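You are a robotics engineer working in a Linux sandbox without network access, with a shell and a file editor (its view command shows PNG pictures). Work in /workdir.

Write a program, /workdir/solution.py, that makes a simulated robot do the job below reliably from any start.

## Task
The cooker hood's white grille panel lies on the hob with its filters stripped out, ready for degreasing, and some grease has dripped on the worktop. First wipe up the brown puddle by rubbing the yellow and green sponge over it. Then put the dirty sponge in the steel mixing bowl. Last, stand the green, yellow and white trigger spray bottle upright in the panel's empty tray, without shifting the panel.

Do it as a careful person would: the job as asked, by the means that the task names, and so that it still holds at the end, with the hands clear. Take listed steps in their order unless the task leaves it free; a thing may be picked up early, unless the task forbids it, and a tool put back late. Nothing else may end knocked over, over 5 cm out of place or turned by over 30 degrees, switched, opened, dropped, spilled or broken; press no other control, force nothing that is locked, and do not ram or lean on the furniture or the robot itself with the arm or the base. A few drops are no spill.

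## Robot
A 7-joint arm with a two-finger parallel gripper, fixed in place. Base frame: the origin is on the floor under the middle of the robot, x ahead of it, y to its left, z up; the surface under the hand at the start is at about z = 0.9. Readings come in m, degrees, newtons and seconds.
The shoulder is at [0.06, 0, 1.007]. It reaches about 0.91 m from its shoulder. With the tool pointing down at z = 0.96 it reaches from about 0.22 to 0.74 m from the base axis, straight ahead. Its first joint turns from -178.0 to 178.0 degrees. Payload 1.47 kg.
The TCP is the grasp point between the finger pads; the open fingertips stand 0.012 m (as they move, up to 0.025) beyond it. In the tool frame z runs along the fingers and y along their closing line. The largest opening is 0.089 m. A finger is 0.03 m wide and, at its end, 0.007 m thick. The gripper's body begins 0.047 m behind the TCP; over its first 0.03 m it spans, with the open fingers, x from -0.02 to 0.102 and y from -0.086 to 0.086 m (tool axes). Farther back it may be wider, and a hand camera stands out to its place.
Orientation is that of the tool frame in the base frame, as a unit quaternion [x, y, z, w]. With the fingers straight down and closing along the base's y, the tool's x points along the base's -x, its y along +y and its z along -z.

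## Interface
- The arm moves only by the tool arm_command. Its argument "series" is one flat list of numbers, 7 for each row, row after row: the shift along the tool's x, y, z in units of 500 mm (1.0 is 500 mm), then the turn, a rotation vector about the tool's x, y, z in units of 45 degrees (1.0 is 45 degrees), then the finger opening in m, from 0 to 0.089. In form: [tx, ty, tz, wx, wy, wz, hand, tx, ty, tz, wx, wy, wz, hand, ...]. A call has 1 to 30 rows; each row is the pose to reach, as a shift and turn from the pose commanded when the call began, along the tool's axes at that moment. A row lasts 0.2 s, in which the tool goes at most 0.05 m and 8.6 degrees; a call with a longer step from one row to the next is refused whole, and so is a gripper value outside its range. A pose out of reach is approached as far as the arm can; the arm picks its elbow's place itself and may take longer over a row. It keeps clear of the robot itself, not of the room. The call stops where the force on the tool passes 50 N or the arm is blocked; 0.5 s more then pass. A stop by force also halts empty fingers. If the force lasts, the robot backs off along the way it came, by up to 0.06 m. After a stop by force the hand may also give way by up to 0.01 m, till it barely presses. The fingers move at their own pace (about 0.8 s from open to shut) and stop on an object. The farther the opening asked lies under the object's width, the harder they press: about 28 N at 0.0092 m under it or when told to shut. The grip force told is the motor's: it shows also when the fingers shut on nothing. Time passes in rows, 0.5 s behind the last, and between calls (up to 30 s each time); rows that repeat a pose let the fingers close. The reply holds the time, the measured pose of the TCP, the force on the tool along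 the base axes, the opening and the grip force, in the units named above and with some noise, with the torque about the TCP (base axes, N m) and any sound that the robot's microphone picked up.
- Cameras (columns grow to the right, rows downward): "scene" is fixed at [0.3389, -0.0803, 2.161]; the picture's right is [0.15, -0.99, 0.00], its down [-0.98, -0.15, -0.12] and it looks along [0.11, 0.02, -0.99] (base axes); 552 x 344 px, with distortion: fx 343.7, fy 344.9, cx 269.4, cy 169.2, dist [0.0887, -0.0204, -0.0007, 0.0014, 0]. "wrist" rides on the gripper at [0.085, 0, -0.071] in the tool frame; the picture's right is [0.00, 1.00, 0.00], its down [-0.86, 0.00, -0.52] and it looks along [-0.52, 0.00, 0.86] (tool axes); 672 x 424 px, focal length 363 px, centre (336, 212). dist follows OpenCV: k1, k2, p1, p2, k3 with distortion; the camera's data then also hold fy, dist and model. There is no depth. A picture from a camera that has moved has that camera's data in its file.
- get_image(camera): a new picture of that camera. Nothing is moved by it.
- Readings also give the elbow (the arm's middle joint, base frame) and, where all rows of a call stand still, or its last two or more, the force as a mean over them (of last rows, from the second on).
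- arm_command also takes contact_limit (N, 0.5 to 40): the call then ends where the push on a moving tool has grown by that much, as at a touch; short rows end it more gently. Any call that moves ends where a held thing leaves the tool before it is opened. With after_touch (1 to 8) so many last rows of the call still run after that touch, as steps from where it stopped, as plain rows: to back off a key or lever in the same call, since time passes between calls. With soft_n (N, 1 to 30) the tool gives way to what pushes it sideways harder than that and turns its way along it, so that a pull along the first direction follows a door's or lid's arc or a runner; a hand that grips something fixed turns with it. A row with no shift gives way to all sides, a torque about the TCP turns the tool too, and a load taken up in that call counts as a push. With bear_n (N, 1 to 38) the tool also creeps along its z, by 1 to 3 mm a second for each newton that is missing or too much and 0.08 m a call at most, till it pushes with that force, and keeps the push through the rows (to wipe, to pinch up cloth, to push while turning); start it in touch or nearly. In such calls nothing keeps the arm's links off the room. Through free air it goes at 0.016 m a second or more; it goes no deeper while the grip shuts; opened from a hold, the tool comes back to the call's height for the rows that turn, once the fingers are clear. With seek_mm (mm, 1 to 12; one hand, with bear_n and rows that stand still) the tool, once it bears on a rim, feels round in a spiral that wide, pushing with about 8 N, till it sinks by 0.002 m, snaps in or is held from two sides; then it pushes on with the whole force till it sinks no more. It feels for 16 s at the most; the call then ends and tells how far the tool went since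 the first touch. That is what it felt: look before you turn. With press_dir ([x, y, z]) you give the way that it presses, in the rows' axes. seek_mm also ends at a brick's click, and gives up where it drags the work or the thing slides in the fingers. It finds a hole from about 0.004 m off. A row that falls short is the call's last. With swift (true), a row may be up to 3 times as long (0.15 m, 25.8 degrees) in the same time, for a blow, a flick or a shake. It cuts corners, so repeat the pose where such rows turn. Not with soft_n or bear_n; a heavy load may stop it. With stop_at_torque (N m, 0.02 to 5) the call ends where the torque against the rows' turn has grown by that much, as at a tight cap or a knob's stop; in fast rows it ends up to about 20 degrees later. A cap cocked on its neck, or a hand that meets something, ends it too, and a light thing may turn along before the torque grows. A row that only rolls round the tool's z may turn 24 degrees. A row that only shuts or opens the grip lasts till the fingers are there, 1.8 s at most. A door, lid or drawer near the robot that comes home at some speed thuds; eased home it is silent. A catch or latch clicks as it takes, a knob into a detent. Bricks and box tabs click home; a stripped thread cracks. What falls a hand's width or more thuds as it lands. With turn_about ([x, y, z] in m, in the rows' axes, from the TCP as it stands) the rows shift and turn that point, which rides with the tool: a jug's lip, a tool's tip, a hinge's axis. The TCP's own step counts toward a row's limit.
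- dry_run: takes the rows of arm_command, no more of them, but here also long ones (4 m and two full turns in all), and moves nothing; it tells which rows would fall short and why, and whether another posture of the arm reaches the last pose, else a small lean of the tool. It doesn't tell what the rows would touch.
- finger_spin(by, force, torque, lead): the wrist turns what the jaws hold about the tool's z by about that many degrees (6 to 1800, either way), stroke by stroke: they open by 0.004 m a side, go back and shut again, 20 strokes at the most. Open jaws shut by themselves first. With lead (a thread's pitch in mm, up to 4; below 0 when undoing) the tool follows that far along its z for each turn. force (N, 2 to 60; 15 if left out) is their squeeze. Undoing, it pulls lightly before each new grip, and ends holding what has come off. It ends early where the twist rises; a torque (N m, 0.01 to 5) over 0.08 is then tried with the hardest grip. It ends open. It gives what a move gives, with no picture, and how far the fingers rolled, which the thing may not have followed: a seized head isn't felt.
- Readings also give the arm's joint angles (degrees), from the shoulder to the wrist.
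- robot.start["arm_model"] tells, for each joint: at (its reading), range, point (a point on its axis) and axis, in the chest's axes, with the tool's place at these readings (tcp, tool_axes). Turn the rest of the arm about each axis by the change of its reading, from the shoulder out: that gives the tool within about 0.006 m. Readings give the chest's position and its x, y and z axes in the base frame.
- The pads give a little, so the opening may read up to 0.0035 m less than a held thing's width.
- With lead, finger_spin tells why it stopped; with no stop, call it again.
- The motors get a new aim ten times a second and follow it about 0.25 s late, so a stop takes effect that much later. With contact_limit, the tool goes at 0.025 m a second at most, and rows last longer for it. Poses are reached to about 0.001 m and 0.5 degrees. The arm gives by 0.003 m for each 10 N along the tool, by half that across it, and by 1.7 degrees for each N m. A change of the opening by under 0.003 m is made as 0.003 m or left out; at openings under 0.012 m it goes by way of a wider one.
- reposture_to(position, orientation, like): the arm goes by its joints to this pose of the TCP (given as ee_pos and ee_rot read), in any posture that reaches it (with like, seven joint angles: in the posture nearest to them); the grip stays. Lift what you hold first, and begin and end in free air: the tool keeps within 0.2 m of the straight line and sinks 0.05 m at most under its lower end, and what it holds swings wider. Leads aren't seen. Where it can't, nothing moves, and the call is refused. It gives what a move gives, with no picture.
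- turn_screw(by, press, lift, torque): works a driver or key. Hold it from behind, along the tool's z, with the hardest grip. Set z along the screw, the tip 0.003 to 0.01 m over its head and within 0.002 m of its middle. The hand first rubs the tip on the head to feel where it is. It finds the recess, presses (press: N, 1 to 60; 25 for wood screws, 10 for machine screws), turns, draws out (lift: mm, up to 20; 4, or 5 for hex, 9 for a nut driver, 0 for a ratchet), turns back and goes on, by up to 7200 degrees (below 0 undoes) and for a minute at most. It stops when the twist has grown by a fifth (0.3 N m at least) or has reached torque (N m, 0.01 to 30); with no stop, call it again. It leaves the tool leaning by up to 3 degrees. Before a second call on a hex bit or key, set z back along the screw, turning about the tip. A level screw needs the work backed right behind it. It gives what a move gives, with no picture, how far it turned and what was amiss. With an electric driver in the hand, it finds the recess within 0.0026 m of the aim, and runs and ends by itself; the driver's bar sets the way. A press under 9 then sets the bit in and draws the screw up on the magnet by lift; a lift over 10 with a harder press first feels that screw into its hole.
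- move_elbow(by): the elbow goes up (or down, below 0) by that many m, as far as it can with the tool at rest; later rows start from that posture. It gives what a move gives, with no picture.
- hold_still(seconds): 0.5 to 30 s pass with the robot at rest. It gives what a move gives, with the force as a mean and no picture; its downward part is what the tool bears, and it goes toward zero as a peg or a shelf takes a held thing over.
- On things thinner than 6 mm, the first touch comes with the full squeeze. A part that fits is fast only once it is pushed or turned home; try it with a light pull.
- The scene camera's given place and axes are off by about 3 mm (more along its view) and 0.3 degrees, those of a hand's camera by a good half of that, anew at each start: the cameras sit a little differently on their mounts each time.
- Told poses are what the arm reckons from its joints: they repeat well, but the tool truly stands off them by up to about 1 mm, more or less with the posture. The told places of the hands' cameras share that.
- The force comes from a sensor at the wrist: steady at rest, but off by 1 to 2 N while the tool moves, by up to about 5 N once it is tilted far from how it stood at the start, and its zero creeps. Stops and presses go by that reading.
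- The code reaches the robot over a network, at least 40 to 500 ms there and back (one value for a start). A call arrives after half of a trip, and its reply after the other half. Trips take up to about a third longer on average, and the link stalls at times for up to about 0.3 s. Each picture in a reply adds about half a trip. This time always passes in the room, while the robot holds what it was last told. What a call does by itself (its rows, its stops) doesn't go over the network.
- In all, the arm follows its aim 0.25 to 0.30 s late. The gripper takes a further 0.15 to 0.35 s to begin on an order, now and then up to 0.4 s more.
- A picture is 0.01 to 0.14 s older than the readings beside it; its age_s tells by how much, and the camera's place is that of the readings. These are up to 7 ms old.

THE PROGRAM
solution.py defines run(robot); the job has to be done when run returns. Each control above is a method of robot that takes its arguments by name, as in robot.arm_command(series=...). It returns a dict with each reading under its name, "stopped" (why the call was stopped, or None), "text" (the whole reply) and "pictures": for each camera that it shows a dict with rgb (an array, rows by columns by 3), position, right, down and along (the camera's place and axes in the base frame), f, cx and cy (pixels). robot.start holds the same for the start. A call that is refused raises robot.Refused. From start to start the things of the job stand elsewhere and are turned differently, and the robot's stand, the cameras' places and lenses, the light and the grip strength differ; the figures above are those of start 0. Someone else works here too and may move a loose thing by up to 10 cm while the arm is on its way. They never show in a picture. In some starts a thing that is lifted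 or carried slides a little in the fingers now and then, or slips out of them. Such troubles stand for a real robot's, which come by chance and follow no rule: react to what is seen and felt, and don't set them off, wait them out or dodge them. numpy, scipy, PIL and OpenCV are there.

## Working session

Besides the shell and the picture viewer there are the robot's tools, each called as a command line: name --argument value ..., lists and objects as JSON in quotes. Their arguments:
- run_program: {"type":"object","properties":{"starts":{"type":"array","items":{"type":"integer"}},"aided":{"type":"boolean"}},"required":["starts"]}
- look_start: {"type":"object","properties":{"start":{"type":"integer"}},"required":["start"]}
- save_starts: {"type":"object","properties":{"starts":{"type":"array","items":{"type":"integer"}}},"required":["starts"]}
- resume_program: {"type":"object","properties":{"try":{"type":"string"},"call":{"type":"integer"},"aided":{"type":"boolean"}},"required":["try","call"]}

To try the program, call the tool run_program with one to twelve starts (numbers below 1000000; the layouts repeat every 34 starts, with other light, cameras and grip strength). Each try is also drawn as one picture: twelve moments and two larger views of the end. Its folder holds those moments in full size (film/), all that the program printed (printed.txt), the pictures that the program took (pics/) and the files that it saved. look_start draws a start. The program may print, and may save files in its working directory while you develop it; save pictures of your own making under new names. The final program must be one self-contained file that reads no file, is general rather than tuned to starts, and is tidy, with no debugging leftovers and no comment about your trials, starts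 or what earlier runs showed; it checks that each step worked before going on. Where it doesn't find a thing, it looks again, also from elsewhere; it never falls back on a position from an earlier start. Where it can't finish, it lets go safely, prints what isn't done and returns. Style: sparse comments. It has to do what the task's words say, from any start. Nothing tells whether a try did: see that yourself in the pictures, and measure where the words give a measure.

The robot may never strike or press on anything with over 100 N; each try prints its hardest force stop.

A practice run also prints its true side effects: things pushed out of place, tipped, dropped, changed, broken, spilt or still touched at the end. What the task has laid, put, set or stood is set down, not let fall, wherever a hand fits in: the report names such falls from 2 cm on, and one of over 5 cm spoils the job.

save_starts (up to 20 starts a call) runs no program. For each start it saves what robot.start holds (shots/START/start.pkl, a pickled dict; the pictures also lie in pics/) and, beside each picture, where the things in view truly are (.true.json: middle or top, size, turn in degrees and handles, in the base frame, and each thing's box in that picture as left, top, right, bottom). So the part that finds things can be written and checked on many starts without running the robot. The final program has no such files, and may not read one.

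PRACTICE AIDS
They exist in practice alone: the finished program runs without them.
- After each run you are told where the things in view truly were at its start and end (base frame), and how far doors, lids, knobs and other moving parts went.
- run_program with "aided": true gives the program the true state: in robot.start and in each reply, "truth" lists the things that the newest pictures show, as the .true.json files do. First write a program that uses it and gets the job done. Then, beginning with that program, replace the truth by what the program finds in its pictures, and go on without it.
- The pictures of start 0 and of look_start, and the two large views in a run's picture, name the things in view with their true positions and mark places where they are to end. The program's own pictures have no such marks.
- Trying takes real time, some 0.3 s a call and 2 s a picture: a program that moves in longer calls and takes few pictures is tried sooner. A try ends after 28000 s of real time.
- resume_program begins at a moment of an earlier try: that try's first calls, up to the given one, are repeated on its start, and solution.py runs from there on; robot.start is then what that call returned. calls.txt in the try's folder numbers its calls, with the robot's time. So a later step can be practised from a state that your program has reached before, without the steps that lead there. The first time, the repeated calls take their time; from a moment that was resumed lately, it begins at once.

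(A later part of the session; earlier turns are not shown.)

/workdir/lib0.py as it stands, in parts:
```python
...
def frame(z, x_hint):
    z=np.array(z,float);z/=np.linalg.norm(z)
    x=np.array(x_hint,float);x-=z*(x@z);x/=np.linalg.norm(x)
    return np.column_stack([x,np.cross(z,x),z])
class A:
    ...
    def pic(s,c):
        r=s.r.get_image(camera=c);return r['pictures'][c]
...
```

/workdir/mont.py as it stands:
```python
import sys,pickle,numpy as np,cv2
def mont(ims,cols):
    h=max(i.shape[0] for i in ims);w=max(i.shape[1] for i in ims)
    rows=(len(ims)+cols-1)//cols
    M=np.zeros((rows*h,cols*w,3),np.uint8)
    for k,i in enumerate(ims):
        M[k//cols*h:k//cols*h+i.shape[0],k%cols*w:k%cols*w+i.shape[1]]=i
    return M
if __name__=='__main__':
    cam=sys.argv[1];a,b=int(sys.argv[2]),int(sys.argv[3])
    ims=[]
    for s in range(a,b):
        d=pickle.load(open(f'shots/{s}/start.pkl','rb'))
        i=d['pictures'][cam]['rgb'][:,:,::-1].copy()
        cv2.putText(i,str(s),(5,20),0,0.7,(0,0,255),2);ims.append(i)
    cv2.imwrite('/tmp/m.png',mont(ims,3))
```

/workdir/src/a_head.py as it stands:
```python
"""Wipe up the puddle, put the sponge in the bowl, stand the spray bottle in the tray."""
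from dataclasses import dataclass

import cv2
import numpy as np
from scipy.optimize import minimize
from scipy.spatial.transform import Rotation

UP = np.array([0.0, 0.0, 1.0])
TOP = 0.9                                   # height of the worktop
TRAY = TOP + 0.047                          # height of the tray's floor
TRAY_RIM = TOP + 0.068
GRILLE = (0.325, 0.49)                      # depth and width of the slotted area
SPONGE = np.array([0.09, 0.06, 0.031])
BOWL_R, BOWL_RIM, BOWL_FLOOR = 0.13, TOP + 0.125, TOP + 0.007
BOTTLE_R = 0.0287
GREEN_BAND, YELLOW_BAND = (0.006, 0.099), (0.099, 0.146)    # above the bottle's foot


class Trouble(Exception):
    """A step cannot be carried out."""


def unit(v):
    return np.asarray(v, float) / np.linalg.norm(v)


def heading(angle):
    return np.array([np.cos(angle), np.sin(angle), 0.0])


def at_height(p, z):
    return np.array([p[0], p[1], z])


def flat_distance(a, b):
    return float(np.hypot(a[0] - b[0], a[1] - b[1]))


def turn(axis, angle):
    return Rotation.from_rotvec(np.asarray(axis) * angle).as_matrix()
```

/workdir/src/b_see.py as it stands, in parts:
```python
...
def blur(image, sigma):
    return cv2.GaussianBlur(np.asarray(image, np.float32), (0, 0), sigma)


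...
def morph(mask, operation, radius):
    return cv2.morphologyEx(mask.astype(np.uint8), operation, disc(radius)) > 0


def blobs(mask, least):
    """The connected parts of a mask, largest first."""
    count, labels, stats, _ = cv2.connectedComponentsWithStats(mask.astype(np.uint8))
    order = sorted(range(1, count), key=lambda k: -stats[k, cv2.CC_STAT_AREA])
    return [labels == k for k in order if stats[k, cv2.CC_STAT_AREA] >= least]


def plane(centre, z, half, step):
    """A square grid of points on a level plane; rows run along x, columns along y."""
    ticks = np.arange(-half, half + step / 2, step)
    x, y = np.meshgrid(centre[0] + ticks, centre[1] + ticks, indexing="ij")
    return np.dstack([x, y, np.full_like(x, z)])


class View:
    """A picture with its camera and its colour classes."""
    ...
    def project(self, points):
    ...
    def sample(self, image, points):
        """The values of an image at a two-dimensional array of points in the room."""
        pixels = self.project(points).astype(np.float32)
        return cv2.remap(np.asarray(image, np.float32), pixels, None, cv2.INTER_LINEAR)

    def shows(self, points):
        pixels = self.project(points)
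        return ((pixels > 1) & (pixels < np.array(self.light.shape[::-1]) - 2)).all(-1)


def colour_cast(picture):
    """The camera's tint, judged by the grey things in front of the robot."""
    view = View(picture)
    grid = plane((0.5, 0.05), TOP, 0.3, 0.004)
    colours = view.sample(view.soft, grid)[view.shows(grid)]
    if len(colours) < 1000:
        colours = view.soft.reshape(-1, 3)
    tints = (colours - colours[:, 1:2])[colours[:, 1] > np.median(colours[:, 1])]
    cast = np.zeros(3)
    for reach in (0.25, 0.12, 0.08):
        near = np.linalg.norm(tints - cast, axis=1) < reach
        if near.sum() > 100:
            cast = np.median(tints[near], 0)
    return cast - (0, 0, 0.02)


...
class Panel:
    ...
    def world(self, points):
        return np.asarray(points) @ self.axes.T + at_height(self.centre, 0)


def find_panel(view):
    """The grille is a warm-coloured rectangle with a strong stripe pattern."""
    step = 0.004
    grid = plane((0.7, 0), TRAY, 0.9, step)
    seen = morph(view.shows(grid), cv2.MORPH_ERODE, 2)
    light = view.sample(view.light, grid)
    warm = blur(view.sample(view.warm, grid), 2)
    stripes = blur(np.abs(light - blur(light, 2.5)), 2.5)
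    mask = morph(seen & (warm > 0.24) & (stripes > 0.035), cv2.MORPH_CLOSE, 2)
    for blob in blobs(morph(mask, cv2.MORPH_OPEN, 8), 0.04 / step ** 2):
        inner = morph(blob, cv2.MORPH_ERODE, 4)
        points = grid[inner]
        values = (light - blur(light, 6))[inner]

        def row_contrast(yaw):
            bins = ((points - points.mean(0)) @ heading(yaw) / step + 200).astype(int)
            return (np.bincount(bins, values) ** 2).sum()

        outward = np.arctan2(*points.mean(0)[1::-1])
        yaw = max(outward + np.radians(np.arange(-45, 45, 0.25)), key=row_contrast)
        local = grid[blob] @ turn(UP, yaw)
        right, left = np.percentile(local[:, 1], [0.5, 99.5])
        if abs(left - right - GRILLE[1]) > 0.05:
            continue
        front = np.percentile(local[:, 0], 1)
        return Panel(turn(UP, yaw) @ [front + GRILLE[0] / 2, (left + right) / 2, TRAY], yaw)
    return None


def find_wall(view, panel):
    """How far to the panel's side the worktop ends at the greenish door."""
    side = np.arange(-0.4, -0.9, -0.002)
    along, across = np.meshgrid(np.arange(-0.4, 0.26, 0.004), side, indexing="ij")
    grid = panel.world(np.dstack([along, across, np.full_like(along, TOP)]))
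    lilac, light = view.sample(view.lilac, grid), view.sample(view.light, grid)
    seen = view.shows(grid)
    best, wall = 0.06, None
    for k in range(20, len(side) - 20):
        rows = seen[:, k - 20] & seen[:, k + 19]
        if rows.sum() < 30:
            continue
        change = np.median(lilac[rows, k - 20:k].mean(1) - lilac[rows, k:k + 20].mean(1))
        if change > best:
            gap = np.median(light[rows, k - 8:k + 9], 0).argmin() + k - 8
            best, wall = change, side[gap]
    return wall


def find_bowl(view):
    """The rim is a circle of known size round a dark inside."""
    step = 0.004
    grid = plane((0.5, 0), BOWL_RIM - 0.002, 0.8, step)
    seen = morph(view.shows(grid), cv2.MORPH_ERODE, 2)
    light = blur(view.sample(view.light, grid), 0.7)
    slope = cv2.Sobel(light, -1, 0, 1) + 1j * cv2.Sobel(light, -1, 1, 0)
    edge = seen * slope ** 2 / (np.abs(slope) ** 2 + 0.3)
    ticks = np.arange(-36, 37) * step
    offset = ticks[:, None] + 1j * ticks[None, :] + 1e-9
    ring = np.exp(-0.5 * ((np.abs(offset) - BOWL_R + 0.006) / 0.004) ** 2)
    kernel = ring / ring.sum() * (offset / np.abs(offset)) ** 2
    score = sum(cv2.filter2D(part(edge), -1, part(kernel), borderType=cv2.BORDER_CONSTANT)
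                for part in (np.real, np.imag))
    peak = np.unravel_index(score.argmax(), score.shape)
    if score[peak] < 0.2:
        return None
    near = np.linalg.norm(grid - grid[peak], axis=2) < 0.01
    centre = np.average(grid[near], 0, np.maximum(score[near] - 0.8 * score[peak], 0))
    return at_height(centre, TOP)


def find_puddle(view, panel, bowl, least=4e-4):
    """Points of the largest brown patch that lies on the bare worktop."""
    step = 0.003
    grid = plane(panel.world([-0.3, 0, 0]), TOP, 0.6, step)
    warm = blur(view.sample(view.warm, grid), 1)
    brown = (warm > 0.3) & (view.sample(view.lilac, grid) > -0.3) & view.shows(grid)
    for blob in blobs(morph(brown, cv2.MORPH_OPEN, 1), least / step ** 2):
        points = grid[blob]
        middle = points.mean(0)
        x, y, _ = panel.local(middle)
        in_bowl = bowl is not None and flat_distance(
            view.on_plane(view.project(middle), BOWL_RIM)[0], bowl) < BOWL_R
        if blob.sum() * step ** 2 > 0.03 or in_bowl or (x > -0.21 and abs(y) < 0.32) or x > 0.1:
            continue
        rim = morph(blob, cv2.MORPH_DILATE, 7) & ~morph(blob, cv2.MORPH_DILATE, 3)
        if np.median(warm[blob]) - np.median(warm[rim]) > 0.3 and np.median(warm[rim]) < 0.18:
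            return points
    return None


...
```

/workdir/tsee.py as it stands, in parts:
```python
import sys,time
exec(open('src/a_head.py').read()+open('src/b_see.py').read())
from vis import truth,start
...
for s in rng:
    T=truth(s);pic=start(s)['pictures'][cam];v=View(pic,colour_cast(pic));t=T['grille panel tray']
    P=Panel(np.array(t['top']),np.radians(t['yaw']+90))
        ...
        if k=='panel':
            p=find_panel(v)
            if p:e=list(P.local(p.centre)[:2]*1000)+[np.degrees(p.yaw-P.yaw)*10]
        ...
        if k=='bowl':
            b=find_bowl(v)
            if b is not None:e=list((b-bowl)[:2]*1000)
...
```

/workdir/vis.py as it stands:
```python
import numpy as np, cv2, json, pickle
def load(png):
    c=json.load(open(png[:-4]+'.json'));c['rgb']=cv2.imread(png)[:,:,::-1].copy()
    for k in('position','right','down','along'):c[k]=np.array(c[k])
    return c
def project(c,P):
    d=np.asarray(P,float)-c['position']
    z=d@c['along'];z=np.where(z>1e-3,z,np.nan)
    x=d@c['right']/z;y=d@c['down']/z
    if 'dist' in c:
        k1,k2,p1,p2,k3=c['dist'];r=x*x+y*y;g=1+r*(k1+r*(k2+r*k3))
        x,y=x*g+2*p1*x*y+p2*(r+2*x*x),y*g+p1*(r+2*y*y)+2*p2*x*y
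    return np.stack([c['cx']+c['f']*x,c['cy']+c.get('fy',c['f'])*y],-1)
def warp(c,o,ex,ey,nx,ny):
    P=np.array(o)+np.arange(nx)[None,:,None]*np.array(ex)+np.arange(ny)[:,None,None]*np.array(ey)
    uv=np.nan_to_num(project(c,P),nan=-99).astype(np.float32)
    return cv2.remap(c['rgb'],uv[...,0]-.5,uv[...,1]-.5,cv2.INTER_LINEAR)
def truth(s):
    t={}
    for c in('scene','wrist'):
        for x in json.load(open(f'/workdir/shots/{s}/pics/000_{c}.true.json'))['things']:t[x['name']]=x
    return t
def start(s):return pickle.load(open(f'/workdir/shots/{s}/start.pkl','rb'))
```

View /tmp/m.png

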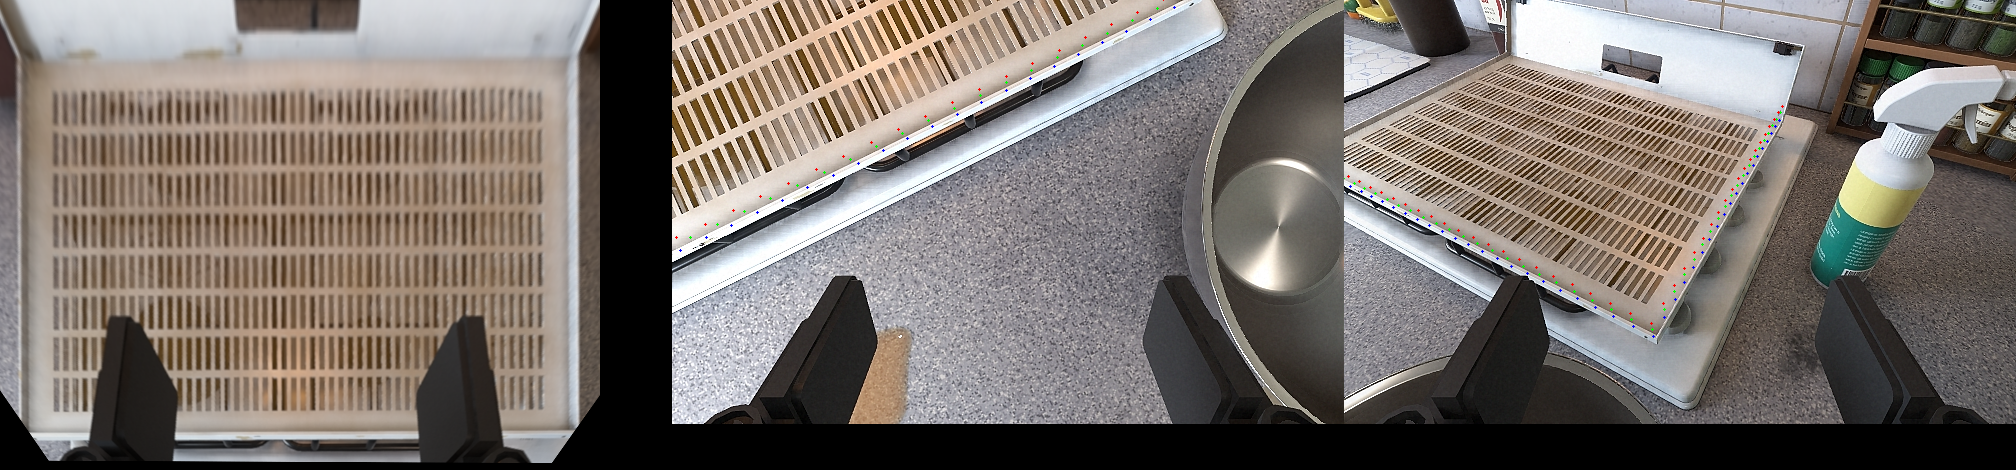

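```bash
cd /workdir; python3 - <<'E'
import re
s=open('src/a_head.py').read()
s=s.replace("TRAY_RIM = TOP + 0.068","TRAY_RIM = TOP + 0.058")
s=s.replace("GRILLE = (0.325, 0.49)                      # depth and width of the slotted area","GRILLE, ROW_PITCH = (0.16, 0.246), 0.041    # half depth and half width of the slotted area")
open('src/a_head.py','w').write(s)
s=open('src/b_see.py').read()
a=s.index('def find_panel');b=s.index('def find_wall')
s=s[:a]+'''def match_grille(view, guess):
    """Slides the pattern of the front rows of slots over the picture."""
    step = 0.002
    along, across = np.meshgrid(np.arange(-0.178, 0.005, step), np.arange(-0.264, 0.265, step),
                                indexing="ij")
    slots = ((along > -GRILLE[0]) & ((along + GRILLE[0]) % ROW_PITCH < 0.8 * ROW_PITCH)
             & (np.abs(across) < GRILLE[1]))
    along, across = np.meshgrid(np.arange(-0.32, 0.12, step), np.arange(-0.4, 0.4, step), indexing="ij")
    grid = guess.world(np.dstack([along, across, np.full_like(along, TRAY)]))
    dark = view.sample(view.warm - view.light, grid)
    dark = cv2.GaussianBlur(dark, (0, 0), sigmaX=3, sigmaY=0.8)
    dark = np.clip(dark - blur(dark, 15), -0.25, 0.25) * view.shows(grid)
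    pattern = blur(slots, 1)
    score = cv2.matchTemplate(dark.astype(np.float32), pattern - blur(pattern, 15), cv2.TM_CCOEFF_NORMED)
    peak = np.unravel_index(score.argmax(), score.shape)
    return score[peak], Panel(grid[peak] + guess.axes @ (0.178, 0.264, 0), guess.yaw)


def find_panel(view):
    """The grille is a warm-coloured area with rows of slots."""
    step = 0.004
    grid = plane((0.7, 0), TRAY, 0.9, step)
    seen = morph(view.shows(grid), cv2.MORPH_ERODE, 2)
    light = view.sample(view.light, grid)
    warm = blur(view.sample(view.warm, grid), 2)
    stripes = blur(np.abs(light - blur(light, 2.5)), 2.5)
    for least in (0.24, 0.14, 0.34):
        mask = morph(seen & (warm > least) & (stripes > 0.04), cv2.MORPH_CLOSE, 2)
        for blob in blobs(morph(mask, cv2.MORPH_OPEN, 8), 0.025 / step ** 2)[:2]:
            inner = morph(blob, cv2.MORPH_ERODE, 4)
            points, values = grid[inner], (light - blur(light, 6))[inner]
            middle = points.mean(0)

            def row_contrast(yaw):
                bins = ((points - middle) @ heading(yaw) / step + 400).astype(int)
                return (np.bincount(bins, values) ** 2).sum()

            outward = np.arctan2(middle[1], middle[0])
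            yaw = max(outward + np.radians(np.arange(-45, 45, 0.25)), key=row_contrast)
            score, panel = match_grille(view, Panel(middle, yaw))
            if score > 0.45:
                return panel
    return None


'''+s[b:]
s=s.replace('''    grid = plane((0.5, 0.05), TOP, 0.3, 0.004)
    colours = view.sample(view.soft, grid)[view.shows(grid)]
''','''    grid = plane(panel.world([-0.35, 0.1, 0]), TOP, 0.12, 0.003) if panel else plane((0.5, 0), TOP, 0.3, 0.004)
    colours = view.sample(view.soft, grid)[view.shows(grid)]
''').replace('def colour_cast(picture):','def colour_cast(picture, panel=None):').replace("judged by the grey things in front of the robot","judged by the grey worktop in front of the hob")
s=s.replace('''    tints = (colours - colours[:, 1:2])[colours[:, 1] > np.median(colours[:, 1])]
''','''    tints = (colours - colours[:, 1:2])[colours[:, 1] > np.log(90)]
''').replace("return cast - (0, 0, 0.02)","return cast - (0.01, 0, 0.01)")
# bowl: reject the grille's pattern
s=s.replace('''    if score[peak] < 0.2:
        return None
''','''    DBG.append(score[peak])
    if score[peak] < 0.2:
        return None
''').replace("            if score > 0.45:","            DBG.append(score)\n            if score > 0.45:")
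open('src/b_see.py','w').write(s)
s=open('tsee.py').read()
s=s.replace("pic=start(s)['pictures'][cam];v=View(pic,colour_cast(pic));","pic=start(s)['pictures'][cam];").replace("    bowl=np","    v=View(pic,colour_cast(pic,P));v0=View(pic,colour_cast(pic))\n    bowl=np").replace("find_panel(v)","find_panel(v0)").replace("E={k","DBG=[]\nE={k")
s+="\nif DBG:print(np.sort(np.round(np.array(DBG)*100)).astype(int))\n"
open('tsee.py','w').write(s)
E
python3 tsee.py scene panel;python3 tsee.py wrist panel; python3 tsee.py scene bowl,puddle,sponge,wall; python3 tsee.py wrist bowl | tail -3
```

```text
panel t 0.08 missing []
  med [-1.5 -1.  -1.1] sd [13.1  4.5  1.6]
  bad [(56, [35, -1, -2]), (82, [115, 1, -2])]
[72 75 76 76 78 79 80 80 80 81 81 81 81 81 81 81 81 81 81 82 82 82 82 82 82 82 82 82 82 82 82 82 82 82 82 82 82 82 82 82 82 82 82 82 82 82 83 83 83 83 83 83 83 83 83 83 83 83 83 83 83 83 83 83 83 83
 83 83 83 83 83 83 84 84 84 84 84 84 84 84 84 84 84 84 84 84 84 84 84 84 84 84 85 85 85 85 85 85 86 86]
panel t 0.08 missing [2, 3, 12, 19, 31, 37, 38, 43, 65, 67, 71, 75, 79, 83]
  med [-0.8 -3.1 -1.6] sd [17.4 45.3  3.2]
  bad [(0, [0, -30, 1]), (1, [41, -3, 5]), (11, [-1, -28, -1]), (13, [-2, 163, -3]), (16, [2, 140, -4]), (17, [37, -103, -1]), (18, [41, -3, -3]), (20, [-4, -88, -2]), (35, [-1, 72, -4]), (36, [41, -7, -6]), (44, [-4, -41, 0]), (45, [-3, 94, -2]), (47, [126, -6, 0]), (48, [1, -101, -2]), (52, [43, -3, -4]), (58, [1, -77, 0]), (60, [0, -23, 0]), (62, [-4, -111, -7]), (66, [1, 166, 11]), (69, [44, -5, 0]), (72, [-3, -48, -1]), (80, [-4, -101, 0]), (81, [1, -80, -3]), (84, [-1, 132, -6])]
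[ 7  7  8  9 10 10 11 12 16 16 18 20 21 22 23 27 27 27 28 28 28 30 32 32 33 33 38 38 38 39 41 42 43 43 43 44 46 46 46 46 46 47 47 47 48 49 49 49 49 49 50 50 51 51 52 53 53 54 54 55 55 55 56 56 56 56
 57 58 59 59 59 59 60 60 60 60 60 60 60 60 61 61 62 63 64 64 64 64 65 65 65 66 66 66 66 67 67 67 67 67 68 68 68 68 69 69 69 69 70 70 70 70 71 71 71 72 72 72 72 73 74 75]
bowl t 0.04 missing []
  med [-0.6 -0.1] sd [4.2 3.7]
  bad []
puddle t 0.03 missing []
  med [0.4 0.8 0.4] sd [5.5 5.7 7.4]
  bad [(80, [2, 26, -32]), (82, [-20, -5, -35]), (87, [18, 26, -40])]
sponge t 0.03 missing []
  med [1.  2.8 0.1 0.  5.6] sd [5.1 4.8 1.3 0.  3.3]
  bad []
wall t 0.01 missing [74]
  med [1.] sd [5.1]
  bad []
[35 39 42 46 48 48 50 53 53 54 54 56 58 58 58 60 61 61 61 62 63 64 64 65 65 66 67 67 68 69 69 69 70 70 71 71 71 71 71 71 71 72 72 73 73 73 74 74 74 74 74 74 74 74 75 75 75 75 75 76 76 76 76 76 76 76
 76 76 76 76 77 77 77 77 77 77 77 78 78 78 78 78 78 78 78 78 78 78 78 78 79 79 79 79 79 79 80 81 83 83]
  bad [(4, [234, 375]), (9, [235, 407]), (13, [210, 344]), (14, [230, 322]), (22, [230, 268]), (23, [218, 377]), (25, [439, 128]), (28, [218, 333]), (34, [242, 397]), (39, [183, 423]), (42, [231, 384]), (45, [245, 362]), (54, [231, 405]), (55, [159, 366]), (56, [252, 387]), (61, [230, 435]), (66, [189, 335]), (67, [212, 529]), (68, [220, 435]), (71, [334, 119]), (73, [190, 399]), (76, [220, 430]), (77, [230, 382]), (82, [235, 349]), (84, [195, 239])]
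[20 21 22 22 22 23 23 24 25 25 25 25 26 27 27 27 27 27 27 28 28 28 29 29 30 30 30 30 30 30 31 31 31 31 31 32 32 32 33 33 34 34 35 36 37 37 37 37 37 38 41 42 45 47 47 48 48 50 50 50 50 50 51 54 54 54
 55 57 57 57 58 58 58 58 60 61 61 61 64 64 64 64 64 64 64 65 65 66 66 66 67 67 67 68 68 68 68 69 70 70]
```

```bash
cd /workdir; python3 - <<'E'
s=open('src/b_see.py').read()
s=s.replace('''            DBG.append(score)
            if score > 0.45:
                return panel
''','''            if score < 0.55:
                continue
            row = np.array([[(x, y, TRAY) for y in np.linspace(-0.24, 0.24, 97)]
                            for x in -GRILLE[0] - np.array([0.015, 0.02, 0.025, 0.03])])
            while (blur(view.sample(view.warm, panel.world(row)), 2) > 0.22).mean() > 0.15:
                panel.centre = panel.centre - ROW_PITCH * heading(yaw)
            if view.shows(panel.world([(-0.1, -0.27, TRAY), (-0.1, 0.27, TRAY), (-0.2, 0, TRAY)])).all():
                return panel
''')
s=s.replace('''    peak = np.unravel_index(score.argmax(), score.shape)
    DBG.append(score[peak])
    if score[peak] < 0.2:
        return None
''','''    local = panel.local(grid)
    score[(local[..., 0] > -0.25) & (np.abs(local[..., 1]) < 0.3) | (local[..., 0] < -0.5)] = 0
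    peak = np.unravel_index(score.argmax(), score.shape)
    if score[peak] < 0.3:
        return None
''').replace("def find_bowl(view):","def find_bowl(view, panel):")
s=s.replace("if blob.sum() * step ** 2 > 0.03 or in_bowl or (x > -0.21 and abs(y) < 0.32) or x > 0.1:","if blob.sum() * step ** 2 > 0.03 or in_bowl or (x > -0.21 and abs(y) < 0.32) or not -0.48 < x < 0.1:")
open('src/b_see.py','w').write(s)
s=open('tsee.py').read().replace("find_bowl(v)","find_bowl(v,P)");open('tsee.py','w').write(s)
E
python3 tsee.py scene panel,bowl;python3 tsee.py wrist panel,bowl,puddle
cat > src/c_model.py <<'E'
# ---------------------------------------------------------------- models of the room and the arm

def box_distance(points, low, high):
    outside = np.maximum(np.asarray(low) - points, points - np.asarray(high))
    return np.linalg.norm(np.maximum(outside, 0), axis=-1) + np.minimum(outside.max(-1), 0)


def post_distance(points, centre, radius, low, high):
    radial = np.linalg.norm(points[..., :2] - centre[:2], axis=-1)
    return box_distance(np.stack([radial, points[..., 2]], -1), (-1, low), (radius, high))


@dataclass
class Room:
    """What the arm has to keep clear of. The fittings are given in the panel's frame."""
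    panel: Panel
    wall: float = None
    bowl: np.ndarray = None
    bottle: Bottle = None

    FITTINGS = (((-0.212, -0.317, 0), (0.3, 0.262, TOP + 0.011)),        # hob
                ((-0.175, -0.285, 0), (0.3, 0.25, TRAY - 0.005)),        # knobs and pan supports
                ((0.187, -0.28, 0), (0.4, 0.28, TOP + 0.16)),            # the panel's flap
                ((0.2, -2, 0), (2, 2, 3)),                               # back wall with its racks
                ((-0.15, -0.32, 1.58), (1, 0.32, 3)),                    # hood
                ((-0.02, -2, 1.42), (1, 2, 3)))                          # wall cupboards

    def floor_at(self, point):
        x, y, _ = self.panel.local(point)
        return TRAY if abs(x) < 0.188 and abs(y) < 0.27 else TOP

    def distances(self, points):
        local = self.panel.local(points)
        found = {"worktop": box_distance(local, (-0.52, -2, 0), (2, 2, TOP)),
                 "fittings": np.min([box_distance(local, *box) for box in self.FITTINGS], 0),
                 "tray": box_distance(local, (-0.19, -0.272, TRAY - 0.008), (0.19, 0.272, TRAY_RIM))}
        if self.wall is not None:
            door = box_distance(local, (-0.45, -2, 0), (2, self.wall, 3))
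            handle = box_distance(local, (-0.43, -2, 1.05), (-0.29, self.wall + 0.052, 1.1))
            found["door"] = np.minimum(door, handle)
        if self.bowl is not None:
            offset = points - at_height(self.bowl, BOWL_RIM)
            radial = np.linalg.norm(offset[..., :2], axis=-1)
            found["bowl"] = np.where(offset[..., 2] < 0, np.linalg.norm(offset, axis=-1) - BOWL_R - 0.003,
                                     np.hypot(np.maximum(radial - BOWL_R, 0), offset[..., 2]))
        if self.bottle is not None:
            offset = points - self.bottle.foot
            along = offset @ self.bottle.axis
            radial = np.linalg.norm(offset - along[..., None] * self.bottle.axis, axis=-1)
            flat = np.stack([radial, along], -1)
            found["bottle"] = box_distance(flat, (-1, 0), (BOTTLE_R, 0.168))
            found["head"] = np.minimum(box_distance(flat, (-1, 0.188), (0.036, 0.239)),
                                       box_distance(flat, (-1, 0.22), (0.047, 0.239)))
        return found

    def gap(self, balls, ignore=()):
        """The least distance of each set of balls (x, y, z, radius) from the things in the room."""
        found = self.distances(balls[..., :3])
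        return np.min([d - balls[..., 3] for name, d in found.items() if name not in ignore], (0, -1))


def finger_tip(opening):
    """How far the fingertips stand beyond the TCP."""
    return np.sqrt(0.055 ** 2 - (opening / 2 - 0.009) ** 2) - 0.03


def hand_balls(opening):
    """Fingers, linkage, body and camera as balls in the tool frame."""
    tip = finger_tip(opening)
    finger = [(0.011, 0.004, 0.004, 0.004), (0.011, 0.004, 0.018, 0.004), (0.009, 0.006, 0.034, 0.006),
              (0.007, 0.011, 0.046, 0.008), (0.005, 0.026, 0.061, 0.009), (0.004, 0.029, 0.078, 0.011)]
    balls = [(a * x, b * (opening / 2 + y), tip - back, r)
             for x, y, back, r in finger for a in (-1, 1) for b in (-1, 1)]
    balls += [(x, y, -0.054, 0.007) for x in (-0.013, 0.013) for y in (-0.04, -0.02, 0, 0.02, 0.04)]
    balls += [(0, y, -0.075, 0.027) for y in (-0.024, 0, 0.024)]
    balls += [(0, y, -0.1, 0.033) for y in (-0.018, 0, 0.018)]
    balls += [(0, -0.012, -0.13, 0.037), (0, 0.012, -0.13, 0.037), (0, 0, -0.165, 0.04), (0, 0, -0.2, 0.043)]
    balls += [(0.091, y, -0.081, 0.014) for y in (-0.004, 0.004)]
    balls += [(0.07, 0, -0.097, 0.009), (0.05, 0, -0.11, 0.009)]
    return np.array(balls)


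def placed(balls, poses):
    """Balls of the tool frame in the base frame, one set for each pose."""
    return np.array([np.column_stack([balls[:, :3] @ rotation.T + position, balls[:, 3]])
                     for position, rotation in poses])


def between(start, end, step=0.03, angle=0.2):
    """Poses along a straight move, without its start."""
    spin = Rotation.from_matrix(end[1] @ start[1].T).as_rotvec()
    count = int(max(1, np.ceil(np.linalg.norm(end[0] - start[0]) / step), np.ceil(np.linalg.norm(spin) / angle)))
    return [(start[0] + (end[0] - start[0]) * k, turn(spin, k) @ start[1])
            for k in np.arange(1, count + 1) / count]


def along(route, step=0.03, angle=0.2):
    return [route[0]] + [pose for a, b in zip(route, route[1:]) for pose in between(a, b, step, angle)]


def tool_axes(azimuth, dip, roll=0.0):
    """The fingers point along the azimuth and dip below level; unrolled, the camera is on top."""
    level = np.array([[0.0, 0, 1], [0, -1, 0], [1, 0, 0]])
    return turn(UP, azimuth) @ turn((0, 1, 0), dip) @ level @ turn(UP, roll)


def pointing_down(azimuth):
    """The fingers point down and the camera stands out toward the azimuth."""
    return tool_axes(azimuth, np.pi / 2)


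class Kinematics:
    """The arm's geometry, worked for many postures at once. Angles are in radians."""

    def __init__(self, start):
        model = start["arm_model"]
        chest, origin = np.array(start["chest axes"]), np.array(start["chest position"])
        self.at, self.limits = np.radians(model["at"]), np.radians(model["range"]).T
        self.points = np.array(model["point"]) @ chest + origin
        self.axes = np.array([unit(a) for a in model["axis"]]) @ chest
        self.tcp = np.array(start["ee_pos"])
        self.tool = Rotation.from_quat(start["ee_rot"]).as_matrix()
        self.cross = np.cross(np.eye(3), self.axes[:, None])
        self.shoulder = self.points[1]

    def forward(self, q):
        """Points and axes of the joints, and position and rotation of the tool."""
        rotation, shift = np.tile(np.eye(3), (len(q), 1, 1)), np.zeros((len(q), 3))
        points, axes = [], []
        for k, angle in enumerate((q - self.at).T[:, :, None, None]):
            points.append(rotation @ self.points[k] + shift)
            axes.append(rotation @ self.axes[k])
            cross = self.cross[k]
            rotation = rotation @ (np.eye(3) + np.sin(angle) * cross + (1 - np.cos(angle)) * (cross @ cross))
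            shift = points[k] - rotation @ self.points[k]
        return np.stack(points, 1), np.stack(axes, 1), rotation @ self.tcp + shift, rotation @ self.tool

    def solve(self, pose, q, rounds):
        """Moves each posture as little as it can to the pose; also tells which ones get there."""
        for _ in range(rounds + 1):
            points, axes, position, rotation = self.forward(q)
            spin = Rotation.from_matrix(pose[1] @ rotation.transpose(0, 2, 1)).as_rotvec()
            error = np.hstack([pose[0] - position, 0.3 * spin])
            reached = np.linalg.norm(error, axis=1) < 5e-4
            if reached.all():
                break
            slopes = np.concatenate([np.cross(axes, position[:, None] - points), 0.3 * axes], 2)
            normal = slopes.transpose(0, 2, 1) @ slopes + 1e-4 * np.eye(6)
            change = (slopes @ np.linalg.solve(normal, error[..., None]))[..., 0]
            change /= np.maximum(1, np.abs(change).max(1, keepdims=True) / 0.4)
            q = np.clip(q + change, *self.limits)
        return q, reached

    def postures(self, pose, current):
        """A spread of postures that reach the pose."""
        bearing = np.arctan2(pose[0][1], pose[0][0] - self.shoulder[0])
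        seeds = [current] + [(bearing - swing, 0.0, swing, 1.8, twist, bend, roll)
                             for swing in (-0.6, 0.6) for twist in (-2.2, -1.1, 0, 1.1, 2.2)
                             for bend in (-0.7, 0.9) for roll in (-2, 0, 2)]
        q, reached = self.solve(pose, np.array(seeds), 25)
        return q[reached]

    def link_balls(self, q):
        points, axes, position, rotation = self.forward(q)
        elbow, wrist, back = points[:, 3], points[:, 5], -rotation[:, :, 2]
        balls = [(position + 0.24 * back, 0.047), (position + 0.285 * back, 0.047), (wrist, 0.052),
                 (wrist + 0.05 * axes[:, 5], 0.05), (wrist - 0.05 * axes[:, 5], 0.05), (elbow, 0.08)]
        balls += [(wrist - d * axes[:, 4], 0.058) for d in (0.07, 0.14, 0.21, 0.28)]
        return np.stack([np.column_stack([centre, np.full(len(q), r)]) for centre, r in balls], 1)

    def ease(self, q):
        """From 0 to 1: how far a posture is from the joints' limits, full stretch and a low elbow."""
        margin = np.minimum(q - self.limits[0], self.limits[1] - q).min(1)
        rise = self.forward(q)[0][:, 3, 2] - self.shoulder[2]
        return np.clip(np.min([margin / 0.45, (q[:, 3] - 0.3) / 0.5, (rise - 0.03) / 0.15,
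                               (2.2 - np.abs(q[:, 0])) / 0.6], 0), 0, 1)


E
python3 - <<'E'
exec(''.join(open(f'src/{f}.py').read() for f in('a_head','b_see','c_model')))
from vis import start,load
from mont import mont
import time
ims=[]
def draw(pic,K,q):
    v=View(pic);q=np.radians([q]);_,_,p,R=K.forward(q)
    B=np.vstack([K.link_balls(q)[0],placed(hand_balls(.089),[(p[0],R[0])])[0]])
    im=cv2.resize(pic['rgb'][:,:,::-1],None,fx=2,fy=2,interpolation=cv2.INTER_CUBIC)
    for k,b in enumerate(B):
        u=v.project(b[:3])*2+.5;cv2.circle(im,tuple(u.astype(int)),int(2*b[3]*pic['f']/np.linalg.norm(b[:3]-v.eye)),(0,0,255) if k==3 else (255,0,0) if k==4 else (0,200,0),1)
    x,y=(v.project(B[2,:3])*2).astype(int);ims.append(np.pad(im,((220,220),(220,220),(0,0)))[y:y+440,x:x+440])
    return p
for s in (4,12,28,24):
    d=start(s);K=Kinematics(d);draw(d['pictures']['scene'],K,d['joint angles'])
K=Kinematics(start(0))
print(draw(load('runs/003_start0/pics/010_scene.png'),K,[-5.6, 36.3, -37.4, 106.5, -9.9, -44.4, 27.8]))
print(draw(load('runs/003_start0/pics/004_scene.png'),K,[-55.7, -14.9, 20.4, 105.6, 9.4, 43.4, -5.9]))
K=Kinematics(start(9))
print(draw(load('runs/007_start9/pics/002_scene.png'),K,[1.4, -4.8, -16.0, 77.6, 100.4, -56.5, -110.5]))
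import glob
print(draw(load(sorted(glob.glob('runs/008_start9/pics/*scene.png'))[1]),K,[158.5, -40.2, 9.8, -3.5, -83.9, -76.3, 131.4]))
cv2.imwrite('/tmp/m.png',mont(ims,4))
# prediction of the arm's own choice
def pose(p,q):return np.array(p),Rotation.from_quat(q).as_matrix()
for q0,a,b,q1 in [([-55.7, -14.9, 20.4, 105.6, 9.4, 43.4, -5.9],pose([0.5312, -0.2918, 1.2494],[0.888, -0.255, 0.369, 0.105]),pose([0.5978, -0.3348, 1.1196],[0.739, -0.207, 0.617, 0.176]),[7.9, 10.1, -44.7, 130.2, -9.4, -38.2, 13.4]),
 ([7.9, 10.1, -44.7, 130.2, -9.4, -38.2, 13.4],pose([0.5978, -0.3348, 1.1196],[0.739, -0.207, 0.617, 0.176]),pose([0.6847, -0.3868, 1.0809],[0.709, -0.202, 0.65, 0.184]),[-5.6, 36.3, -37.4, 106.5, -9.9, -44.4, 27.8]),
 ([-36.3, -35.3, 28.9, 136.5, 7.8, 41.8, 15.4],pose([0.5002, -0.05, 1.1003],[0.928, -0.221, 0.292, 0.069]),pose([0.5513, -0.3295, 1.1406],[0.771, 0.184, 0.594, -0.141]),[63.0, -24.9, -105.2, 104.0, 58.3, 58.8, -103.7]),
 ([100.8, -15.7, -55.4, 120.7, -13.7, 68.9, -94.2],pose([0.3897, 0.278, 0.9976],[0.296, 0.955, 0.001, 0.0]),pose([0.4744, 0.1998, 0.9497],[0.707, 0.707, -0.001, 0.0]),[87.9, -1.4, -61.8, 120.6, -1.3, 60.2, -63.3])]:
    q=np.radians([q0]);t=time.time()
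    for P in between(a,b):q,ok=K.solve(P,q,6)
    print(np.degrees(q).round(),q1,ok,round(time.time()-t,3))
t=time.time();Q=K.postures(b,q[0]);print(len(Q),time.time()-t)
E
```

```text
panel t 0.09 missing []
  med [-2.  -1.  -1.1] sd [4.8 4.5 1.6]
  bad []
bowl t 0.05 missing []
  med [-0.6 -0.1] sd [4.2 3.7]
  bad []
panel t 0.10 missing [1, 2, 3, 6, 8, 12, 13, 16, 17, 18, 19, 31, 33, 36, 37, 38, 39, 40, 41, 43, 45, 50, 52, 62, 63, 65, 66, 67, 70, 71, 75, 79, 83, 92, 93, 96, 99]
  med [-1.4 -3.3 -1.3] sd [20.3 32.3  2.1]
  bad [(0, [0, -30, 1]), (11, [-1, -28, -1]), (20, [-4, -88, -2]), (32, [-122, 0, 1]), (35, [-1, 72, -4]), (44, [-4, -41, 0]), (48, [1, -101, -2]), (58, [1, -77, 0]), (60, [0, -23, 0]), (69, [-79, -5, 0]), (72, [-3, -48, -1]), (80, [-4, -101, 0]), (81, [1, -80, -3]), (84, [-1, 132, -2]), (86, [-80, -2, -3])]
bowl t 0.05 missing [4, 9, 13, 14, 16, 22, 23, 25, 28, 34, 39, 42, 45, 53, 54, 55, 56, 61, 66, 67, 68, 70, 71, 73, 74, 76, 77, 82, 84, 89, 90, 93, 96]
  med [-0.8  0.2] sd [2.  1.9]
  bad []
puddle t 0.03 missing [18, 37, 52, 75, 99]
  med [0.3 1.5 7.8] sd [2.4 2.7 4.4]
  bad [(3, [-14, 12, -23]), (62, [4, -11, -12])]
[[ 0.68474718 -0.38693582  1.08059326]]
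[[ 0.53163925 -0.29159686  1.25025833]]
[[ 0.39917513 -0.35043753  1.45041828]]
[[ 0.42176601 -0.40081163  1.40124633]]
[[ -1.   9. -35. 130.  -7. -38.  10.]] [7.9, 10.1, -44.7, 130.2, -9.4, -38.2, 13.4] [ True] 0.006
[[ -5.  37. -39. 106. -10. -45.  29.]] [-5.6, 36.3, -37.4, 106.5, -9.9, -44.4, 27.8] [ True] 0.003
[[  65.  -22. -109.  104.   61.   61. -105.]] [63.0, -24.9, -105.2, 104.0, 58.3, 58.8, -103.7] [ True] 0.007
[[ 91.  -2. -65. 121.  -2.  60. -63.]] [87.9, -1.4, -61.8, 120.6, -1.3, 60.2, -63.3] [ True] 0.003
41 0.014806509017944336
```

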